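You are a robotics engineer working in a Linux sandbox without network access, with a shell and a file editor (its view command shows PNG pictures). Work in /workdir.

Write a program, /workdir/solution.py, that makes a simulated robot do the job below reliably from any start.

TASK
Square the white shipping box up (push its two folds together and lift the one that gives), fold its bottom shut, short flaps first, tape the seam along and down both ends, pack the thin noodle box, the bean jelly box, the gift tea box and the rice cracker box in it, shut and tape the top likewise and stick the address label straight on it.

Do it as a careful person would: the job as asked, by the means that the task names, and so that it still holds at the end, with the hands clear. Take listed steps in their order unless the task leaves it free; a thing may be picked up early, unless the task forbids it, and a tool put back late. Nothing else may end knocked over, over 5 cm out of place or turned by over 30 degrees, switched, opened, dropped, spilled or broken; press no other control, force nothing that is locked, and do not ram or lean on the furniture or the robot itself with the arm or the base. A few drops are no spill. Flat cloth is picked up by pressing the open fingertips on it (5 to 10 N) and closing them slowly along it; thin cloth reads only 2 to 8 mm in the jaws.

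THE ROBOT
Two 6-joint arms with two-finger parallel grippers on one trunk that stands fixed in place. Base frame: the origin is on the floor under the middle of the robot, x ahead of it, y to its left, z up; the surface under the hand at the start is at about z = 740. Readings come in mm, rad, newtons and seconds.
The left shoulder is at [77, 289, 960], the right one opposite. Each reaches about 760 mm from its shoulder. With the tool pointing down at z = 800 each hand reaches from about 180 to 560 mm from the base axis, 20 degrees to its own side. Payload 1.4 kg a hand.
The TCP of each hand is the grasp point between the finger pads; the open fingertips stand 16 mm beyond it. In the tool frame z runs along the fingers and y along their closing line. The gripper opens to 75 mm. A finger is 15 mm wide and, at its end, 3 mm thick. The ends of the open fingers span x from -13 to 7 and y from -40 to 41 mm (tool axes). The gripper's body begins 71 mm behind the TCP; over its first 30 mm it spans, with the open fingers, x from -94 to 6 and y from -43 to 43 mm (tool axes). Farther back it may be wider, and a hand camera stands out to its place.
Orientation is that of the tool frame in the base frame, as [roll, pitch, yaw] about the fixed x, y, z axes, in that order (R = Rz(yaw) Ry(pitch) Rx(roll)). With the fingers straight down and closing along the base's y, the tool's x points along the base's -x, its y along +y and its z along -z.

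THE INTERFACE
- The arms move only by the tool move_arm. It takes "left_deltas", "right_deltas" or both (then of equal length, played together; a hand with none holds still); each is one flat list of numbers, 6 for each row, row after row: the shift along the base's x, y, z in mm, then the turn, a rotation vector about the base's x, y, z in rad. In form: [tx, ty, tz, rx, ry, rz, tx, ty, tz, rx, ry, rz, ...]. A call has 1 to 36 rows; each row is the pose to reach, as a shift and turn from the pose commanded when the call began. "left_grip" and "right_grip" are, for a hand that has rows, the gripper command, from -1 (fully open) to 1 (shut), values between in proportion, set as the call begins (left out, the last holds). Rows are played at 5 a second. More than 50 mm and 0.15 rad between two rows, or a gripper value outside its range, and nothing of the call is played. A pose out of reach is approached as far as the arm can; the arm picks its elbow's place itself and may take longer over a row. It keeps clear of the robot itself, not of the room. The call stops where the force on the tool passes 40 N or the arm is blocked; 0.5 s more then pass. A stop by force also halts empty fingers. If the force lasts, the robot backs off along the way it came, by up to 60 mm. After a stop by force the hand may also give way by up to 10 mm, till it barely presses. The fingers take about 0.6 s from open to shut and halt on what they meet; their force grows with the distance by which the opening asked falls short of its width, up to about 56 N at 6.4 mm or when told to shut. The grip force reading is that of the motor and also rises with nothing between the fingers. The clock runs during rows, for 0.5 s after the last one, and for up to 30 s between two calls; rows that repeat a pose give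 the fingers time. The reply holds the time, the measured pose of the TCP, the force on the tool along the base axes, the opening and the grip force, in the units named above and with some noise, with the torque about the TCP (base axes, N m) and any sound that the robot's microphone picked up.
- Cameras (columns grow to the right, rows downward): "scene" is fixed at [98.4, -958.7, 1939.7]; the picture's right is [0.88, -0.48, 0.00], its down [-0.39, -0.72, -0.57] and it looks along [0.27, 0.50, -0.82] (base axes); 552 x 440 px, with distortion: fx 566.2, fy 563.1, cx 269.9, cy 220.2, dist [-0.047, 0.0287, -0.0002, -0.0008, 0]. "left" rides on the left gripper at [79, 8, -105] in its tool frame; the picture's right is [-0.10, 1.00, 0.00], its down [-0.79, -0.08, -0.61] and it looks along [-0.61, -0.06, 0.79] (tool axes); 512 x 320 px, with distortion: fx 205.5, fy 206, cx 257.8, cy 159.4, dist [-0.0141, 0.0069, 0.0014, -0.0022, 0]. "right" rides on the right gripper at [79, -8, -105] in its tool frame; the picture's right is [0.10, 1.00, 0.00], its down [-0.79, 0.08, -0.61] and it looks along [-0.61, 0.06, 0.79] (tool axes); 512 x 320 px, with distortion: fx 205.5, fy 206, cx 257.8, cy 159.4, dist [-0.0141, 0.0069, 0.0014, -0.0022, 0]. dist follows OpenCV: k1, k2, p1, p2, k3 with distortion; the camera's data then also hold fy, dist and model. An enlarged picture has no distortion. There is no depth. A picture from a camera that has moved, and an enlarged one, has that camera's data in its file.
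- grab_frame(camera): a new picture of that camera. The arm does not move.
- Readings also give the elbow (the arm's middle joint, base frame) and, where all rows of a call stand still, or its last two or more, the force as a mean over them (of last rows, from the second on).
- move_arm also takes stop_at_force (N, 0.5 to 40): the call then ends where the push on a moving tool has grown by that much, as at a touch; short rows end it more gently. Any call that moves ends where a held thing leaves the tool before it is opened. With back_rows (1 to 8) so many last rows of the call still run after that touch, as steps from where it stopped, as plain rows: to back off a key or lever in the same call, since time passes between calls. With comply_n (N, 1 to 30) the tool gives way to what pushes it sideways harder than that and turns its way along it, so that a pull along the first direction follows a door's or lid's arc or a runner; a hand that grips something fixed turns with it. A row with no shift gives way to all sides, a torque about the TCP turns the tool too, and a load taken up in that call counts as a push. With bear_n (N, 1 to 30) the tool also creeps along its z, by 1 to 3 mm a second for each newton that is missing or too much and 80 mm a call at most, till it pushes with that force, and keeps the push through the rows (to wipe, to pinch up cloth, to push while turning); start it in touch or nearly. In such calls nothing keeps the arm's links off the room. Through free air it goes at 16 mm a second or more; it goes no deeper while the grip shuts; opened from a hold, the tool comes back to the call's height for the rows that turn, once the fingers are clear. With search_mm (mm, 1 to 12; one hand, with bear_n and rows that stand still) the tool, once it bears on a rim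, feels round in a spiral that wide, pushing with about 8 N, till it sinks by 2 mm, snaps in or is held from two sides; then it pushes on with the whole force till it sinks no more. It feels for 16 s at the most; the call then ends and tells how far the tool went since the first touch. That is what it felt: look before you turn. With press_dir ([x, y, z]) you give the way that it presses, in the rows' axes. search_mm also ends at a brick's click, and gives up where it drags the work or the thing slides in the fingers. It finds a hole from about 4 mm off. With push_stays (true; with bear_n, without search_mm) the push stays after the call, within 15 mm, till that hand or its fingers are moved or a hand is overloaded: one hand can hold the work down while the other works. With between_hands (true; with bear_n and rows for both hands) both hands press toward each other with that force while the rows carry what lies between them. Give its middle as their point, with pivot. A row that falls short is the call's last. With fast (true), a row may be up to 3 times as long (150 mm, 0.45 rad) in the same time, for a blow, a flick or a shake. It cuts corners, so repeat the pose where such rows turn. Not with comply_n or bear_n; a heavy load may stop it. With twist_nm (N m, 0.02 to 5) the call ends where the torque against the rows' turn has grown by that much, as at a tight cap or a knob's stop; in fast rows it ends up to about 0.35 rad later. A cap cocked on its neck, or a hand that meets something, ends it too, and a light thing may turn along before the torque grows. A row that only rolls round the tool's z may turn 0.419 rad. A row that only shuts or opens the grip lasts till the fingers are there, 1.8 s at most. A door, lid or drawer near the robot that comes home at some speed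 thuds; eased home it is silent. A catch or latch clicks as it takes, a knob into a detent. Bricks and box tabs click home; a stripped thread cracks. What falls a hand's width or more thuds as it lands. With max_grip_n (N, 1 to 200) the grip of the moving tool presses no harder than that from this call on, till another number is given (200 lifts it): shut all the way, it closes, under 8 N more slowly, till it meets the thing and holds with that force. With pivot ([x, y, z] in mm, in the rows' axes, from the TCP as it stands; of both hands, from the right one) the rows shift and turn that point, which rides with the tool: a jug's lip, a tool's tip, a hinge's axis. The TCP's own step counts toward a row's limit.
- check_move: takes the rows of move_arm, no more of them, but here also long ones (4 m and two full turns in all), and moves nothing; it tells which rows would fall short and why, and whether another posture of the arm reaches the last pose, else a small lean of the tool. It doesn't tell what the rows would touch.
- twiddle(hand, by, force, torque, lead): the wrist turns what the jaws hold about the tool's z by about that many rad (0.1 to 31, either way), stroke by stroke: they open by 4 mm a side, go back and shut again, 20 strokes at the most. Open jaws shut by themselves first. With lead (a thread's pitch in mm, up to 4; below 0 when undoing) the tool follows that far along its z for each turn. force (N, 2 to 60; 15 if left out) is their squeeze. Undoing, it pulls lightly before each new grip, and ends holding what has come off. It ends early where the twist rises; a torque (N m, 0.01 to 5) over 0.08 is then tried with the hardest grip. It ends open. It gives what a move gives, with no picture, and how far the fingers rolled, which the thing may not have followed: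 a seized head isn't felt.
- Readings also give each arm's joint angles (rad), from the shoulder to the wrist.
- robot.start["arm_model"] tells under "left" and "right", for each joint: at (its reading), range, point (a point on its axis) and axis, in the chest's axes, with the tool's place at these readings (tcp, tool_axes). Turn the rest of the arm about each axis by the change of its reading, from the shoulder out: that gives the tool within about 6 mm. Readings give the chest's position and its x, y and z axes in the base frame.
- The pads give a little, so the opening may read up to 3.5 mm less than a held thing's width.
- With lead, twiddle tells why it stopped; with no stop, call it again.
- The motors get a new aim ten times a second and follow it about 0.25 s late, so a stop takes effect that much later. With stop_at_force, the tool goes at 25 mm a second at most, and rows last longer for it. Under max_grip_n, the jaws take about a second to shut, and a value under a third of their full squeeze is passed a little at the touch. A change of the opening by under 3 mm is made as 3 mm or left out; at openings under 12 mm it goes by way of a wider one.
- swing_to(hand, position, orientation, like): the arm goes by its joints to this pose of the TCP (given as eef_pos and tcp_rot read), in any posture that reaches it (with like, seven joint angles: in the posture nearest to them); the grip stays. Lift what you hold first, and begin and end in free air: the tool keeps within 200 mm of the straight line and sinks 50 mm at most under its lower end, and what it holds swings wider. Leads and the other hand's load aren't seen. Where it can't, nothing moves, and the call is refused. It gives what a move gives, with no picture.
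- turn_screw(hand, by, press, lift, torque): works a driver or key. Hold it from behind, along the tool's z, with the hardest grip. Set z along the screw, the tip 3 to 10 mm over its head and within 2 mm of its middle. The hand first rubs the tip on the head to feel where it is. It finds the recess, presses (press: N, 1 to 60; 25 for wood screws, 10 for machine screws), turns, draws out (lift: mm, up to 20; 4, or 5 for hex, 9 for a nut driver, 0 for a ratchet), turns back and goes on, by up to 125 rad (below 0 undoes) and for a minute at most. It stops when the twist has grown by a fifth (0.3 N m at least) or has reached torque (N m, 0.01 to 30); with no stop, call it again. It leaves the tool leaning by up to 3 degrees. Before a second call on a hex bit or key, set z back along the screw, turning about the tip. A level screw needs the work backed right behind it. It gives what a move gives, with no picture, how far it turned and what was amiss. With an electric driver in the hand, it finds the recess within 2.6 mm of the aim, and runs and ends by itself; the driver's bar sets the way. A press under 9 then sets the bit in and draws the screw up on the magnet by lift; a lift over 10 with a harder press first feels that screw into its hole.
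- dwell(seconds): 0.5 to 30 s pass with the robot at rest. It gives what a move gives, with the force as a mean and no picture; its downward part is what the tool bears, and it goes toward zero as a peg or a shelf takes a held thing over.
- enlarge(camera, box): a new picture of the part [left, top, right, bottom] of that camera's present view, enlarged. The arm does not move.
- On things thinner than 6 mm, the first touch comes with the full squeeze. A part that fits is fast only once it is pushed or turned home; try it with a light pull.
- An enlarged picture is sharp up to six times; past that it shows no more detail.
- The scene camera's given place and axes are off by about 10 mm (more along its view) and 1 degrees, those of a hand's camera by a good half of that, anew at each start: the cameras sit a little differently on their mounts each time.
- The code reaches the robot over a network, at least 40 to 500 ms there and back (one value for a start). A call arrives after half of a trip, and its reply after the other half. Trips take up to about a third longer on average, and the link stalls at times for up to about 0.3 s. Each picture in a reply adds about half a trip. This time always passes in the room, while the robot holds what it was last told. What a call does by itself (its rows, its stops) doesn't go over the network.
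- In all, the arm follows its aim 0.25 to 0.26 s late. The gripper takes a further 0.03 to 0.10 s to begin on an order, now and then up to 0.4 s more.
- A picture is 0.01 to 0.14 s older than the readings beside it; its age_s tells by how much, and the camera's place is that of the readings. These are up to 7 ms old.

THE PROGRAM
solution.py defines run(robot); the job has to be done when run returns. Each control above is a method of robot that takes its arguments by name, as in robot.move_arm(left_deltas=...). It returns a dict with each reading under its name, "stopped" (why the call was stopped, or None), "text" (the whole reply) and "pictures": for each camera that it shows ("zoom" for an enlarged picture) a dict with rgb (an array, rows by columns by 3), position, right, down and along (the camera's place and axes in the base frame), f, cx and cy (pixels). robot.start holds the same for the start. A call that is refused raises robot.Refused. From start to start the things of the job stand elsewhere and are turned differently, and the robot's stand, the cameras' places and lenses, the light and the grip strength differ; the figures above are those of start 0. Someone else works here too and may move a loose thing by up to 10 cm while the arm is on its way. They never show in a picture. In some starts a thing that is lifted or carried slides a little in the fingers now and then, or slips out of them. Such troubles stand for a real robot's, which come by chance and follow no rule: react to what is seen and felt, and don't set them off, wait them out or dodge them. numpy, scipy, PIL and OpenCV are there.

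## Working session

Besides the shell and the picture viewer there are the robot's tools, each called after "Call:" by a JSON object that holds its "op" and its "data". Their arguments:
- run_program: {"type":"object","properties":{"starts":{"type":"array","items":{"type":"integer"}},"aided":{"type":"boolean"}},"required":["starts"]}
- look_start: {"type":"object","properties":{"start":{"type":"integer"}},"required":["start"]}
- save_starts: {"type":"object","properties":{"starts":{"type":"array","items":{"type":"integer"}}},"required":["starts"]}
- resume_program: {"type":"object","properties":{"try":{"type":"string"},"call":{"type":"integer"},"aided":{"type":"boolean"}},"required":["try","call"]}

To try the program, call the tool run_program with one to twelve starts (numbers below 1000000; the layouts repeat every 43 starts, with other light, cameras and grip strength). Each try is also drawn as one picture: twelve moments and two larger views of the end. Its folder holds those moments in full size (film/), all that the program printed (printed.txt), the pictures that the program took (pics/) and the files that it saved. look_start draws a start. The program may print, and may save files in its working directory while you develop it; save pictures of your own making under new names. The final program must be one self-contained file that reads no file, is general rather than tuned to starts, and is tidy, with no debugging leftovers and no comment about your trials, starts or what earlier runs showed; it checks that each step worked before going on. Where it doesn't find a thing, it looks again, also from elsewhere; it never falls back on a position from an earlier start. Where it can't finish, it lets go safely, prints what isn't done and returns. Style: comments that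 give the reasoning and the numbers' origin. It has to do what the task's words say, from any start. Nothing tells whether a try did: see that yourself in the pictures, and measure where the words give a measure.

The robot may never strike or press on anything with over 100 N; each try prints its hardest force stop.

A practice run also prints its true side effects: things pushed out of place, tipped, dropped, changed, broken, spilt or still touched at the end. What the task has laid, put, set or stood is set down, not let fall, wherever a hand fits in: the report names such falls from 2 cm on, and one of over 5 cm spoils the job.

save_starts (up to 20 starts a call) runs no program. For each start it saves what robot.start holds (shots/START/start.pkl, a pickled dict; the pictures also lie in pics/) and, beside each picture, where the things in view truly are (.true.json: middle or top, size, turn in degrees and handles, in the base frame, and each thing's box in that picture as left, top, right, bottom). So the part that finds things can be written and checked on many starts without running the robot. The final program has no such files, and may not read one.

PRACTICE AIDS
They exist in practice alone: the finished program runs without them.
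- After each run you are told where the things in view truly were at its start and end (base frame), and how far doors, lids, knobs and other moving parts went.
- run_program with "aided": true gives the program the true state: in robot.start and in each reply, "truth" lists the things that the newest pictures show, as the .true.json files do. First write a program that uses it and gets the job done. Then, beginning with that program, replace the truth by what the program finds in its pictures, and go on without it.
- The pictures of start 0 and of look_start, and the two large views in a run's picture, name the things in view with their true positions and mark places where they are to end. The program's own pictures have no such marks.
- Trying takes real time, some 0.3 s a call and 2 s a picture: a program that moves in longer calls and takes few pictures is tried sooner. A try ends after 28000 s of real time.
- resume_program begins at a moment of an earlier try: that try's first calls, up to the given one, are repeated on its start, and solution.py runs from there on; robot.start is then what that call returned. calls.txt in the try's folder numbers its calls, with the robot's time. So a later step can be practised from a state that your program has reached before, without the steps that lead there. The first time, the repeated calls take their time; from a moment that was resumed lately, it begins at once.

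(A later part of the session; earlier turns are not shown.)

```bash
cd /workdir && ls && wc -l src/*.py && cat src/steps1.py
```

```text
__pycache__
arms.py
build.py
cal0.pkl
cal1.pkl
cal7.pkl
calib.py
calib2.py
calib3.py
col.py
core_old.py
core_v1.py
d.sh
design.py
design2.py
dev.py
dev2.py
dry.py
dry2.py
dv.py
ed.py
edge.py
final_100.py
gr2.py
gun.py
gunreach.py
job.py
job2.py
kin.py
label_try.py
layouts.py
lg.sh
mc.py
mkcal.py
mont.py
off.py
ofl.py
pack.py
pick.py
pics
r.sh
reach.py
rect.py
runs
shots
shut.py
solution.py
src
src_072
src_073
src_080
src_081
src_088
src_091
src_097
src_099
src_100
st.py
st_near.py
start0
surv.py
t1.py
t2.py
t3.py
t30.py
t31.py
t32.py
t33.py
t34.py
t35.py
t36.py
t37.py
t38.py
t39.py
t4.py
t40.py
t41.py
t42.py
t43.py
t5.py
t6.py
t7.py
t8.py
t_st.py
top.py
tum.py
v
wrap.py
   394 src/core.py
   439 src/steps1.py
   343 src/steps2.py
   458 src/steps3.py
   209 src/survey.py
   370 src/vision.py
  2213 total
from survey import *

LONG, WIDE = 240.0, 170.0           # the carton between its creases; the card adds 3.5 mm all round
SIDE = {'left': -1, 'right': 1}


def gun_blocks(pose):
    return [part_of(pose, (-90, -18), (128, 22, 45)), part_of(pose, (38, 9), (100, 100, 58)), part_of(pose, (110, -25), (88, 75, 58))]


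def halfway(gun, target):
    """The gun is turned late on its way, so that its nose first gets clear of what it lay beside."""
    return np.r_[(gun[:2] + target[:2]) / 2, gun[2] + wrap(target[2] - gun[2]) / 5]


def apart(some, others):
    return min(min(a.distance(b.outline()).min(), b.distance(a.outline()).min()) for a in some for b in others)


def poking(toward, lean, swing=0.0):
    """Fingers leaning `lean` degrees, their tips' edge level, pointing `toward` but turned `swing` degrees away from the robot."""
    away = cross(Z, toward) * np.sign(cross(Z, toward)[0])
    ahead = cosd(swing) * toward + sind(swing) * away
    return tool(sind(lean) * ahead - cosd(lean) * Z, sind(swing) * toward - cosd(swing) * away)


# The outline of the shut fingers: points on their four edges, from the tip up (tool axes).
SHUT_FINGERS = np.array([(x, s * (3 + 0.33 * d), -d) for d in range(0, 50, 2) for s in (-1, 1)
                         for x in (6, -np.interp(d, [0, 24, 38, 52], [7, 22, 33, 50]))])


def against(p, n, R, edge):
    """The pose in which the shut fingers, their tip as high as p, touch a wall over p; it faces n and ends at the height `edge`."""
    points = SHUT_FINGERS @ R.T
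    points = points[points[:, 2] <= edge - p[2]]
    depth = points @ n
    return by_tip(p - points[depth < depth.min() + 1].mean(0) * [1, 1, 0], R)


def raised(pose, by):
    return pose[0] + by * Z, pose[1]


class GunHold:
    """A grip on the gun's handle, `along` mm from the gun's middle, the fingers leaning toward the roll."""
    WEIGHT, CENTRE, ROLLER = 4.7, vec(22, -3, 29), vec(141.5, -50.5, 29)

    def __init__(self, along, lean, camera):
        self.grip = vec(along, -18, 29)
        self.axes = tool(sind(lean) * X - cosd(lean) * Z, camera * X)          # the tool's axes in the gun's

    def in_tool(self, point):
        return (point - self.grip) @ self.axes

    def lying(self, gun, up=0.0, tilt=0.0):
        """The hand's pose at a gun that lies on the table."""
        G = turn(Z, gun[2])
        return vec(gun[0], gun[1], TABLE + up) + G @ self.grip, G @ turn(X, tilt) @ self.axes

    def rolling(self, roller, backward, lean, push=0 * Z):
        """The hand's pose with the roller at this point and the gun upright, its top leaning away from `backward`."""
        down = -cosd(lean) * Z - sind(lean) * backward
        side = cross(-Z, backward)
        R = np.c_[down, cross(side, down), side] @ self.axes
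        return roller - R @ self.in_tool(self.ROLLER), R, push


# Only with the camera toward the roll do the wrist's limits allow taping; the gun has to be parked to suit that grip.
TAPING = GunHold(-53, 18, 1)


class Opening(Survey):
    def obstacles(self, but=None):
        feeder = part_of(self.label, (14, 0), (143, 120, 76))           # with the label's overhang
        return [feeder] + [item for name, item in self.goods.items() if name != but]

    def outward(self, h, p, lean, x=None):
        """Fingers leaning away from the arm's foot, which lengthens its reach."""
        ahead = unit((p - self.arm[h].base) * [1, 1, 0])
        return tool(sind(lean) * ahead - cosd(lean) * Z, -ahead - Z if x is None else x)

    def spare(self, h, pose, blocks, gap=0.0):
        """How far the arm stays from the blocks with its hand at this pose, or swinging from one pose to another."""
        ends = [self.arm[h].posture(end)[0] for end in (pose if isinstance(pose, list) else [pose])]
        balls = np.vstack([part for q in np.linspace(ends[0], ends[-1], 8 * len(ends) - 7) for part in self.arm[h].parts(q, gap)[:7]])
        return min((block.distance(balls[:, :3]) - balls[:, 3]).min() for block in blocks)

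    def in_reach(self, h, pose):
        """A pose in free air, shifted toward the arm's foot or away from it as far as its reach demands."""
        inward = unit((self.arm[h].base - pose[0]) * [1, 1, 0])
        inward *= 1 if np.hypot(*(pose[0] + pose[1] @ WRIST - self.arm[h].base)[:2]) > 330 else -1
        options = []
        for by in range(0, 200, 10):
            shifted = pose[0] + by * inward, pose[1]
            room = min(self.room(h, [shifted]), 0.1)
            options.append((room - by / 2000, shifted))                 # a shift that gains next to nothing is not made
            if room == 0.1:
                break
        return max(options, key=lambda option: option[0])[1]

    def above(self, h, pose, height):
        return self.in_reach(h, raised(pose, TABLE + height - pose[0][2]))

    def lane(self, h, pose, height):
        """The way straight up from a pose to this height, bent toward the arm's foot only where its reach demands."""
        return [self.above(h, pose, z) for z in np.linspace(pose[0][2] - TABLE, height, 5)[1:]]

    def back_off(self, h):
        """From wherever it is, the hand lets go, draws back along its fingers and rises over the things near it."""
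        if np.abs(self.joints(h) - np.radians(WATCH[h])).max() < 0.2:
            return
        p, R = self.pose(h)
        if h == 'right' or self.slant is None:
            self.move(**{h: (p, R)}, hold=3, grip={h: max(-1, 1 - (self.gap(h) + 12) / 37.5)}, max_grip_n=200)
        back = self.in_reach(h, (p - 45 * R[:, 2], R))
        crosses = self.box and (self.box.distance(p) < 120 or SIDE[h] * (p[1] - self.box.c[1]) > 0)
        self.move(**{h: [back] + self.lane(h, back, max(back[0][2] - TABLE, self.box.size[2] + 55 if crosses else 0, 150))}, speed=60)

    def recover(self):
        """After trouble: what a hand still carries is put back, and both hands come to rest."""
        for h in HANDS:
            if h in self.held:
                self.grip(h, 1, 8)                                      # gently shut jaws take a second to show that they are empty
            if h in self.held and self.gap(h) < 10:                     # the gun's handle and the goods are over 20 mm thick
                self.lost = self.held.pop(h)[0]
                self.strayed.add(self.lost)
                self.arm[h].load, self.arm[h].works_at = (0.0, 0 * Z), TIP * Z
            if h in self.held:
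                self.move(**{h: self.in_reach(h, raised(self.pose(h), 50))}, speed=60)
                self.held[h][1]()
            self.back_off(h)
        self.rest()

    # ------------------------------------------------------------ making room

    def choose_station(self):
        """Where the carton is worked on: near the table's edge, clear of the things on the left, and in the left arm's reach."""
        def merit(station):
            things = self.obstacles()
            turning = min(block.distance(vec(*station[:2], TABLE)) for block in things) - 152       # half the carton's diagonal
            spare = min(apart([flat_block(station)], things) - 5, turning - 10, self.left_lean(station)[1])
            return min(spare, 20) - abs(station[1] + 235) / 8 - station[0] / 8

        nearest = np.clip(self.edge + 115, 400, 450)
        stations = [vec(x, y, -90) for x in (nearest, nearest + 20) for y in range(-295, -210, 10)]
        self.station = max((s for s in stations if np.linalg.norm(s[:2] - self.arm['left'].base[:2]) < 685), key=merit)

    def choose_parking(self):
        """A pose for the gun, right of the carton and of the hand at its fold, in which the taping grip can take it."""
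        keep_off = [flat_block(self.flat), part_of(self.station, (115, 0), (476, 274, 14))]
        spots = []
        for out in range(430, 521, 15):
            for bearing in range(-76, -39, 3):
                for yaw in bearing + vec(70, 76, 84):
                    grip = self.arm['right'].base + turn(Z, bearing) @ (out * X)
                    gun = np.r_[(grip - turn(Z, yaw) @ TAPING.grip)[:2], yaw]
                    if gun[0] + 22 > self.edge + 35:                    # its weight well on the table
                        spots.append((min(apart(gun_blocks(gun), keep_off), 35) - abs(bearing + 55) / 3 - abs(out - 460) / 8, gun))
        for _, gun in sorted(spots, key=lambda spot: -spot[0]):
            if self.room('right', [TAPING.lying(gun, up) for up in (0, 45)]) > 0.14:
                return gun
        raise Trouble('there is no place to park the tape gun')

    def take_gun(self, hold, tilt=0.0):
        """Grips the gun where it lies. Returns False if it is not as expected, so that the caller plans anew."""
        at = lambda up: hold.lying(self.gun, up, tilt)
        self.swing(right=self.above('right', at(0), 150), hold=1, grip={'right': -0.7})
        before = self.gun
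        self.see_gun()
        if np.abs(wrap(self.gun - before)).max() > 10:
            return False
        self.move(right=at(45))
        self.settle(right=at(45))
        if self.gun_has_moved():
            return False
        self.move(right=at(2), speed=50)
        self.grip('right', 1, 6, max_grip_n=200)
        if not 14 < self.gap('right') < 28:                             # the handle is 22 mm thick
            self.grip('right', -0.7)
            self.move(right=at(60))
            return False
        self.arm['right'].load = (hold.WEIGHT, hold.in_tool(hold.CENTRE))
        self.held['right'] = 'gun', lambda: self.bring_gun(hold, self.gun)
        return True

    def bring_gun(self, hold, gun):
        self.swing(right=self.above('right', hold.lying(gun), 175))
        self.lay_gun(hold, gun)

    def lay_gun(self, hold, gun):
        self.move(right=hold.lying(gun, 22))
        self.settle(right=hold.lying(gun, 22), within=3, tries=1)
        self.move(right=hold.lying(gun, 2), speed=40)
        self.arm['right'].load, self.arm['right'].works_at = (0.0, 0 * Z), TIP * Z
        self.move(right=hold.lying(gun, 1))
        self.gun = gun
        del self.held['right']
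        self.grip('right', -0.7)
        self.move(right=[hold.lying(gun, 45), self.above('right', hold.lying(gun), 150)], hold=1)

    def gun_route(self, targets):
        """The first of the targets to which one grip brings the gun, or else a place where it lies turned part of the way; and that grip."""
        short = wrap(targets[0][2] - self.gun[2])
        stages = [np.r_[(self.home + self.parking)[:2] / 2, self.gun[2] + np.sign(short) * by] for by in (100, 70, 40) if by < abs(short)]
        best = -np.inf, None
        for group in (targets, stages):
            for tilt, target, camera, lean in product((0, -6, -12, -18, 6, 12, 18), group, (-1, 1), (0, 15, 30, 43, -15)):
                hold = GunHold(-72, lean, camera)
                way = [hold.lying(self.gun, 0, tilt), hold.lying(self.gun, 45, tilt), hold.lying(halfway(self.gun, target), 24), hold.lying(target, 45), hold.lying(target)]
                room = self.room('right', way)
                if room > best[0] and self.box:
                    room = min(room, self.spare('right', way[0], [self.box], 64) / 50)
                if room >= 0.1:
                    return target, hold, tilt
                best = max(best, (room, (target, hold, tilt)), key=lambda option: option[0])
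        return best[1]

    def shift_gun(self, targets):
        """Carries the gun, just off the table, to the first of the targets that is in reach."""
        at = lambda target: np.linalg.norm(self.gun[:2] - target[:2]) < 15 and abs(wrap(self.gun[2] - target[2])) < 6
        if self.lost == 'gun':
            self.gun, self.lost = self.find_gun(self.look_aside()), None
        if at(targets[0]):
            return
        for _ in range(6):
            target, hold, tilt = self.gun_route(targets)
            self.note('shift gun', self.gun, target, hold.axes[:, 2], hold.axes[0, 0], tilt)  #dev
            if self.take_gun(hold, tilt):
                self.move(right=hold.lying(self.gun, 24, tilt), speed=60)
                self.move(right=hold.lying(halfway(self.gun, target), 24))
                self.lay_gun(hold, target)
                self.see_gun()
                self.note('gun lies', self.gun, truth=True)  #dev
                if at(target) and any(target is final for final in targets):
                    return self.rest('right')
        raise Trouble('the tape gun does not go where it should')

    def make_room(self):
        self.choose_station()
        self.parking = self.choose_parking()
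        self.shift_gun([self.parking])

    def dragging(self, h, start, shift, others, gap=0.0):
        """The way on which the fingertips, pressed on a thing's top, draw it along; None if there is no room for the hand."""
        end, push = start + shift, 1.5 * unit(shift) - 5 * Z
        for lean in range(0, 57, 8):
            at = lambda p, push=0 * Z: (*by_tip(p, self.outward(h, start, lean)), push)
            way = [at(start + 30 * Z), at(start + 8 * Z), at(start - 2 * Z, -5 * Z), at(start - 2 * Z, push), at(end - 2 * Z, push), at(end), at(end + 50 * Z)]
            if self.room(h, way, gap) > 0.08 and min(self.spare(h, at(p), others, gap) for p in (start, (start + end) / 2, end)) > 5:
                return way
        return None

    def drag(self, grip, **ways):
        self.swing(**{h: self.above(h, way[0], 150) for h, way in ways.items()}, grip={h: grip for h in ways})
        self.move(**{h: way[0] for h, way in ways.items()})
        self.move(**{h: way[1:] for h, way in ways.items()}, speed=70)

    def left_stop(self, flat, how, off=0.0, up=0.0, push=0.0):
        """The left fingertips at the left fold; on the table they press down, so that they do not ride over it."""
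        block = flat_block(flat)
        tip = block.c - (208 + off) * block.u + up * Z
        return (*by_tip(tip, poking(block.u, *how)), push * block.u - (up <= 0) * (2 + push / 5) * Z)

    def left_lean(self, flat):
        """The lean and swing in which the left hand best gets at the left fold, and how far it then stays from other things."""
        options = []
        for how in ((30, 0), (32, 25), (32, 45), (38, 0), (38, 25), (38, 45), (46, 25), (30, -20), (22, 0)):
            room = self.room('left', [self.left_stop(flat, how, *at) for at in ((10, 25), (-15, 0))])
            spare = min(100 * room, self.spare('left', self.left_stop(flat, how, 10), self.obstacles()))
            options.append((how, min(spare, 20)))
            if spare > 12:
                break
        return max(options, key=lambda option: option[1])

    def next_place(self):
        """Where the flat carton goes next: one that lies crosswise first to where it has room to turn, and then round by stages."""
        block, short = flat_block(self.flat), wrap(self.station[2] - self.flat[2])
        if abs(short) < 36:
            return flat_block(self.station)
        x = np.clip(self.free_to - 266, max(self.edge + 70, 340), self.station[0])      # its corners are 249 mm from its middle
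        y = max((y for y in range(-320, -200, 10) if min(thing.distance(vec(x, y, TABLE)) for thing in self.obstacles()) > 266), default=-330)
        there = block.c[0] < x + 17 and abs(block.c[1] - y) < 17        # the soft arms do not drag it by much less
        return Block((x, y, block.yaw + there * np.sign(short) * 30), block.size)

    def drag_flat(self):
        """Draws the flat carton on: with a hand on either side if there is room for the left one, which also turns it."""
        others, block, place = self.obstacles() + gun_blocks(self.gun), flat_block(self.flat), self.next_place()
        change = np.r_[(place.c - block.c)[:2], wrap(place.yaw - block.yaw)]
        for share, out in product((1, 0.6, 0.3), (175, 140, 100, 70)):
            goal = Block(block.pose + share * change, block.size)
            aside = wrap(-90 - (block.yaw + goal.yaw) / 2)
            aside *= abs(aside) > 30
            ways = {}
            for h in HANDS:
                along, across = SIDE[h] * out * cosd(aside), SIDE[h] * np.clip(out * sind(aside), -105, 105)
                start = block.at(along, across, min(0, along + 35) / 28)                # the upper layer slopes down to the left fold
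                ways[h] = self.dragging(h, start, goal.at(along, across) - block.at(along, across), others, 75)
            if all(ways.values()):
                self.note('two', share, out, goal.pose)  #dev
                return self.drag(-1, **ways)
        way = self.dragging('right', block.at(0), np.clip(goal.c - block.c, -25, 25) - 50 * Y, others, 75)
        if not way:
            raise Trouble('no hand gets at the flat carton')
        self.drag(-1, right=way)

    def lay_out(self):
        """Brings the flat carton to the station."""
        for _ in range(16):
            self.rest()
            views = self.look()
            self.flat = self.find_flat(views)
            if self.check_goods(views):
                self.choose_station()
            miss = self.flat - self.station
            self.note('flat', self.flat, self.station, truth=True)  #dev
            if np.abs(miss[:2]).max() < 16 and abs(wrap(miss[2])) < 6 and self.left_lean(self.flat)[1] > 3:
                return
            self.drag_flat()
        raise Trouble('the flat carton does not slide to the working place')

    # ------------------------------------------------------------ squaring

    def right_fold(self, flat, how, angle, off=0.0, push=0.0, up=0.0):
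        """The right fingertips on the right fold when the carton has opened to this angle."""
        block = flat_block(flat)
        steep = np.interp(angle, [2, 70, 90, 110], [1, 35, 60, 75])     # along the diagonal at first, then from above
        out = cosd(steep) * block.u + sind(steep) * Z
        corner = block.c + (38 + WIDE * cosd(angle)) * block.u + (2.5 + WIDE * sind(angle) + up) * Z
        return (*by_tip(corner + off * out, poking(-block.u, *how)), -push * out)

    def at_folds(self, flat, angle):
        """Brings the hands over the two folds of the carton, which is open to this angle. Returns their poses there, as functions."""
        lean = self.left_lean(flat)[0]
        how = self.choose('right', lambda *how: [self.right_fold(flat, how, a, 12) for a in (angle, 50, 90, 140)],
                          [(20, 0), (20, 15), (22, 30), (26, 45)][:3 if angle < 10 else None], 0.1)
        stop, fold = (lambda *a: self.left_stop(flat, lean, *a)), (lambda *a, **k: self.right_fold(flat, how, *a, **k))
        over = fold(angle, 9, up=85) if angle < 10 else self.right_fold(flat, (26, 45), angle, 9, up=45)
        self.swing(left=self.above('left', stop(10), 110), right=self.in_reach('right', over), grip={'left': 1, 'right': 1})
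        self.move(left=stop(10, 20), right=fold(angle, 9, up=12))
        return stop, fold

    def crack_open(self, height):
        """Pushes the two folds together and lifts the right one. Returns the hands' poses, or None if the carton stayed flat.

        height: of the right fingertips over the table. They have to meet the crease itself: 2 mm higher they
        slip over the fold, lower they only push the under layer."""
        flat = self.flat.copy()
        stop, fold = self.at_folds(flat, 2)
        self.move(left=stop(10, -1), right=fold(2, 9, up=-13), speed=40)
        hover = max(self.tip('left')[2] - TABLE + 2, 0.5)               # leaning fingers would jam if they slid on the table
        crease = self.tip('right')[2] + height
        up = crease - TABLE - 8.4
        for _ in range(8):
            self.move(right=fold(2, 6, up=up), speed=40)
            miss = crease - self.tip('right')[2]
            if abs(miss) < 0.5:
                break
            up += 0.8 * miss
        self.note('crease', crease, _, miss)  #dev
        self.move(left=[stop(10, hover), stop(-17, hover)], speed=20)   # pushes the carton on to the right fingertips
        flat[:2] += 5 * flat_block(flat).u[:2]
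        self.move(left=stop(0, -1, 5), right=fold(2, push=5, up=up - 1))
        self.move(left=stop(0, -1, 11), right=fold(5, push=11), hold=1)
        span = lambda: np.linalg.norm(self.tip('right') - self.tip('left'))
        before = span()
        if before > 390:
            self.move(left=[stop(0, -1, push) for push in (22, 22, 22, 11, 11)],
                      right=[fold(a, push=push) for a, push in ((7, 22), (17, 22), (17, 22), (20, 11), (36, 11))], speed=50, hold=1)
        self.note('span', before, before - span(), truth=True)  #dev
        if 6 < before - span() < 35:                                    # open to 30 degrees, the diagonal is 14 mm shorter
            return stop, fold
        self.move(left=stop(0, -2, 3), right=fold(20 if before > 390 else 10, push=3), speed=60)
        self.move(left=[stop(8, 30), stop(8, 90)], right=[self.in_reach('right', fold(15, 25, up=up)) for up in (0, 70)], speed=50)
        self.rest()
        return None

    def bend_over(self, stop, fold, angle):
        """Bends the carton from this angle on to its stop at 135 degrees; after 8 s there, it springs back to about square."""
        self.move(left=stop(0, -2, 5), right=[fold(a, push=6) for a in np.linspace(angle, 82, 4)], speed=70)
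        self.move(left=stop(0, -1, 1), right=fold(93, push=9))
        self.move(left=[stop(12, 15), stop(45, 90), stop(160, 170)])
        self.move(right=[fold(a, push=7) for a in (105, 120, 134)], speed=60, hold=40)
        self.note('over', truth=True)  #dev
        self.move(right=[fold(a, push=push) for a, push in ((120, 4), (105, 2), (97, 0))] + [fold(97, up=25)], speed=50)
        self.move(right=self.above('right', fold(97), 260))
        self.rest()

    def square(self):
        """Opens the flat carton to a tube."""
        for height in (8.5, 7.7, 9.2, 8.3, 7.0, 10.0):
            if self.box:
                return
            self.lay_out()
            hands = self.crack_open(height)
            if hands:
                self.box = Block(self.flat, TUBE.size)
                return self.bend_over(*hands, 45)
        raise Trouble('the flat carton does not open')

    def square_again(self):
        """Bends a tube that leans back toward flat over once more."""
        angle = min(90 - self.shear, 80)
        stop, fold = self.at_folds(self.box.pose, angle)
        self.move(left=stop(10, 3), right=fold(angle, 9), speed=40)
        self.move(left=stop(-3, 3), speed=20)
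        self.bend_over(stop, fold, angle)

    def tumble(self, pinch, high, low, ahead, bias=0.0):
        """Tips the carton a quarter turn away from the robot: pinched off its middle by its ends, it swings by its own weight.

        pinch: across and height of the fingertips; they rise to `high`, go `ahead` of the station and sink to `low`.
        bias: how much higher the right ones take it, which presses a leaning tube toward square."""
        box, station = self.box, Block(self.station, (0, 0, 0))

        def at(h, how, p, u, off=0.0, push=0.0):
            inward = -SIDE[h] * u
            return (*by_tip(p + SIDE[h] * bias / 2 * Z - (LONG / 2 + 4 + off) * inward, poking(inward, *how)), push * inward)

        start = box.c + pinch[0] * box.v + pinch[1] * Z
        top, end = station.at(0, ahead, high), station.at(0, ahead, low)
        over = lambda p: p * [1, 1, 0] + (TABLE + 200) * Z
        how = {h: self.choose(h, lambda *how: [at(h, how, over(start), box.u, 50), at(h, how, start, box.u), at(h, how, top, station.u),
                                               at(h, how, over(end), station.u, 50)],
                              [(a, s) for s in (0, 20, 35) for a in (38, 46, 54)]) for h in HANDS}
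        taking = lambda *a, **k: {h: at(h, how[h], start, box.u, *a, **k) for h in HANDS}
        both = lambda p, *a, **k: {h: at(h, how[h], p, station.u, *a, **k) for h in HANDS}
        self.swing(**{h: self.in_reach(h, at(h, how[h], over(start), box.u, 50)) for h in HANDS}, grip={'left': 1, 'right': 1})
        self.move(**taking(14))
        self.settle(**taking(14))
        self.move(**taking(-6), speed=30)
        self.move(**taking(push=9.5))
        self.note('pinch', truth=True)  #dev
        self.move(**both(top, push=9.5), speed=60, hold=6)
        self.note('top', truth=True)  #dev
        self.move(**both(end, push=9), speed=30)
        self.move(**{h: [both(end)[h], both(end, 30)[h]] for h in HANDS}, speed=60)
        self.move(**{h: self.in_reach(h, pose) for h, pose in both(over(end), 50).items()})
        self.rest()
        self.box = Block(self.station, box.size)
```

```bash
cd /workdir && cat d.sh && cat dry2.py && cat t_st.py
```

```text
#!/bin/bash
cd /workdir; export OMP_NUM_THREADS=1 OPENBLAS_NUM_THREADS=1; timeout 570 python3 dry2.py $(seq 0 15) > /tmp/m1.txt 2>&1 &
timeout 570 python3 dry2.py $(seq 16 30) > /tmp/m2.txt 2>&1; wait; cat /tmp/m1.txt /tmp/m2.txt | cut -c1-${W:-420}
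"""dry run with perfectly following arms on the truth of the saved starts; finders return what was expected"""
import warnings; warnings.simplefilter('ignore')
import sys,os,traceback,json,glob; sys.path.insert(0,'/workdir'); os.chdir('/tmp')
from dev2 import *
import dev2
dev2._log[0]=sys.stdout
def things(n):
    T={}
    for f in glob.glob(f'/workdir/shots/{n}/pics/*.true.json'):
        for t in json.load(open(f))['things']: T[t['name'].replace('white shipping ','')]=t
    return T
GUNS={0:(460,-657,2),4:(537,-591,20),7:(519,-696,27),9:(531,-660,-3),11:(445,-567,-1),14:(526,-670,1)}
EDGES={0:252,4:291,7:270,9:258,11:153,14:300}
class R0:
    Refused=KeyError
    def __init__(s,n): s.start=pickle.load(open(f'/workdir/shots/{n}/start.pkl','rb'))
def make(n,verbose=False):
    b=dev(Job)(R0(n)); seen={}; b.tight=seen; b.time=0; T=things(n); C=type(b)
    if 'box' in T: b.flat=vec(*T['box']['centre'][:2],T['box']['yaw'])
    else:
        k=[k for k in ('box back wall','box left wall','box right wall') if k in T][0]; t=T[k]; u=unit(cross(Z,vec(*t['axis'])*[1,1,0])); u*=-np.sign(u[1])
        b.flat=vec(*(vec(*t['centre'])-{'box back wall':170,'box left wall':-35,'box right wall':205}[k]*u)[:2],heading(u))
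    b.goods={k:Block((*T[k]['centre'][:2],T[k]['yaw']),GOODS[k][0]) for k in GOODS}; t=T['address label']; b.label=vec(*t['centre'][:2],t['yaw']+90)
    low=min(x.outline()[:,0].min() for x in b.obstacles()+[flat_block(b.flat)])
    b.edge=EDGES.get(n,min(low-25,300)); b.gun=vec(*GUNS.get(n,(*(flat_block(b.flat).at(0)[:2]*[0,1]+[b.edge+240,-360]),10)))
    for f in sorted(glob.glob('/workdir/runs/08[01]*/s0.ck')+glob.glob('/workdir/runs/102*/s0.ck'))+['/tmp/s26.ck']:
        if (int(f.split('_start')[1].split('/')[0])%43 if '_start' in f else 26)==n:
            d=pickle.load(open(f,'rb')); b.flat,b.edge,b.gun,b.label,b.goods=(d[k] for k in ('flat','edge','gun','label','goods'))
    if os.environ.get('TURN'): B=flat_block(b.flat); b.flat=part_of(B.pose+[0,0,float(os.environ['TURN'])],(-85,0),(0,0,0)).pose
    b.home=b.gun; b.free_to=flat_block(b.flat).outline()[:,0].max()
    def play(s,tracks,grip=None,**o):
        s.time+=max(len(t) for t in tracks.values())/5+0.9
        st=[f for f in traceback.extract_stack() if 'steps' in f.filename or 'survey' in f.filename]; w=f'{st[-1].name}:{st[-1].lineno}'; names=[f.name for f in st]
        for h,t in tracks.items():
            s.aim[h],s.push[h]=t[-1]; q=np.zeros(7); q[Arm.JOINTS]=t[-1][0]; s.now[h+'_joint angles']=q
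            if grip and h in grip: s.now[h+'_finger_gap']=max(37.5*(1-grip[h]),0 if not o else 21 if 'take_gun' in names else s.goods[s.current].size[1] if 'take' in names else 3)
            r=s.arm[h].range; Q=np.array([x[0] for x in t]); room=np.minimum(Q-r[:,0],r[:,1]-Q).min(0)
            def rec(k,d): seen[f'{w} {h[0]} {k}']=min(seen.get(f'{w} {h[0]} {k}',99),round(float(d),2 if k[0]=='j' else None))
            if names[-1]=='rest' and len(st)>1: w=f'{st[-2].name}:{st[-2].lineno}r'
            if room.min()<0.02: rec('j%d'%(room.argmin()+1),room.min())
            if not s.collide: continue
            O={k.split()[1]:v for k,v in s.goods.items() if not(k==s.current and {'take','put','hand_on','put_in','draw_near','bring'}&set(names))}
            if 'take_label' not in names: O['feeder']=s.obstacles()[0]
            if not any('gun' in k for k in names) and not s.arm['right'].load[0]: O.update({f'gun{i}':x for i,x in enumerate(gun_blocks(s.gun))})
            if s.box and (sys._getframe(1).f_code.co_name=='swing' or {'hand_on','draw_near','take','take_gun','lay_gun'}&set(names)) and not(names[-1]=='rest' and {'turn_by','tumble'}&set(names)): O['box']=s.box
            for q in Q[::2]:
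                parts=s.arm[h].parts(q,s.gap(h)); B=np.vstack(parts[:7])
                for k,o_ in O.items():
                    d=(o_.distance(B[:,:3])-B[:,3]).min()
                    if d<3: rec(k,d)
                P=np.vstack(parts[2:7]); d=(P[:,2]-P[:,3]).min()-TABLE
                if d<6: rec('table',d)
                d=(np.maximum.reduce([B[:,0]-170,B[:,2]-890,np.abs(B[:,1])-440])-B[:,3]).min()
                if d<3: rec('plate',d)
        if s.collide:
            for k in list(range(0,max(len(t) for t in tracks.values()),2))+[999]:
                P={h:s.arm[h].parts(tracks[h][min(k,len(tracks[h])-1)][0] if h in tracks else s.aim[h],s.gap(h)) for h in HANDS}
                far=lambda A,B:(np.linalg.norm(A[:,None,:3]-B[:,:3],axis=2)-A[:,3:]-B[:,3]).min()
                d=far(np.vstack(P['left'])[::3],np.vstack(P['right'])[::3])
                if d<0: rec('arm',d)
                d=min(far(np.vstack(P[a][5:]),np.vstack(P[b][3:4]+P[b][5:])) for a,b in (HANDS,HANDS[::-1]))
                if d<60: rec('ARM',d)
    C.play=play; C.look=lambda s,*a:[]; C.save=lambda *a:None; b.current=None; b.collide=True
    C.note=lambda s,*a,**k:verbose and print('  ',*a)
    C.see_gun=lambda s:None; C.find_label=lambda s,v,near=None:near; C.find_item=lambda s,n,v,near:s.goods[n]; C.check_goods=lambda *a:None; C.follow=lambda *a:True; C.gun_has_moved=lambda *a:False
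    C.find_flat=lambda s,*a:s.flat; C.find=lambda s,*a:s.box; C.follow_box=lambda *a:1
    import steps3,types
    steps3.search=lambda *a:0; steps3.best_match=lambda *a,**k:types.SimpleNamespace(pose=np.r_[b.box.at(50,42)[:2],b.box.yaw],hits=30,seen=30)
    t0=C.tumble
    def tu(s,*a): t0(s,*a); s.state={TUBE:STANDING,BOTTOM_UP:LYING,LYING:OPEN}[s.state]
    C.tumble=tu; b.state=TUBE; b.strips=0
    def tp(s): s.strips+=1; return [(0,0,0,0),(1,1,0,0),(0,0,1,1),(1,1,1,1)][(s.strips-1)%4]
    C.taped=tp; C.lid_is_flat=lambda *a:True
    def fb(s,*states):
        if s.state not in states: s.state=states[0]
        state=s.state; s.box=Block(s.box.pose,state.size); s.shear=0
        if state is TUBE and not hasattr(s,'again'): s.shear=15; s.again=1
        if state is STANDING and not hasattr(s,'once'): s.box=Block(s.box.pose+[65,0,3],state.size); s.once=1
        return state
    C.find_box=fb
    d0,n0=C.drag,C.next_move
    def drag(s,g,**w):
        d0(s,g,**w); sh={h:(x[4][0]-x[3][0])[:2] for h,x in w.items()}; s.plan+=str(len(w))
        if len(w)==2:
            p0={h:(x[3][0]+TIP*x[3][1][:,2])[:2] for h,x in w.items()}; p={h:p0[h]+sh[h] for h in w}; yaw=s.flat[2]+wrap(heading(p['right']-p['left'])-heading(p0['right']-p0['left']))
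            s.flat=np.r_[(p['right']+p['left'])/2-85*turn(Z,yaw)[:2,0],yaw]
        elif 'right' in w: s.flat=s.flat+[*sh['right'],0]
        else: i=s.goods[s.current]; s.goods[s.current]=Block(i.pose+[*sh['left'],0],i.size)
    def nm(s): r=n0(s); s.current=r[1]; s.plan+=r[0].__name__[0]+r[1].split()[1][0]+' '; return r
    b.plan=''; C.drag,C.next_move=drag,nm; b.rest(); b.time=0
    return b
def go(b,which=None):
    for k,(name,step) in enumerate(b.steps()):
        if k and (which is None or k in which):
            try: step()
            except Trouble as e: return f'{name}: {e} '+' '.join(f'{f.name}:{f.lineno}' for f in traceback.extract_tb(e.__traceback__) if 'steps' in f.filename)
    return 'ok'
if __name__=='__main__':
    for n in [int(a) for a in sys.argv[1:] if a!='v'] or range(20):
        b=make(n,'v' in sys.argv); t=time.time(); r=go(b,os.environ.get('UPTO') and range(int(os.environ['UPTO'])+1))
        print(n,r,round(b.time),b.station,getattr(b,'parking',''),b.plan,'; '.join(f'{k} {v}' for k,v in b.tight.items()),f'({time.time()-t:.0f}s)',flush=True)
import sys; sys.path.insert(0,'/workdir')
from dry2 import *
for n in map(int,sys.argv[1:]):
    b=make(n); b.choose_station(); print(n,'edge',b.edge,'station',b.station,'flat',b.flat,'base',b.arm['left'].base,b.arm['right'].base)
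    nearest=np.clip(b.edge+115,400,450)
    for x in (nearest-20,nearest,nearest+20,nearest+40):
        row=[]
        for y in range(-325,-224,10):
            s=vec(x,y,-90); th=b.obstacles()
            how,sp=b.left_lean(s)
            row.append(f"{y}:{np.linalg.norm(s[:2]-b.arm['left'].base[:2]):.0f} t{min(k.distance(vec(x,y,TABLE)) for k in th)-152:.0f} l{sp:.0f}{how}".replace(', ',','))
        print('  ',x,' | '.join(row))
```

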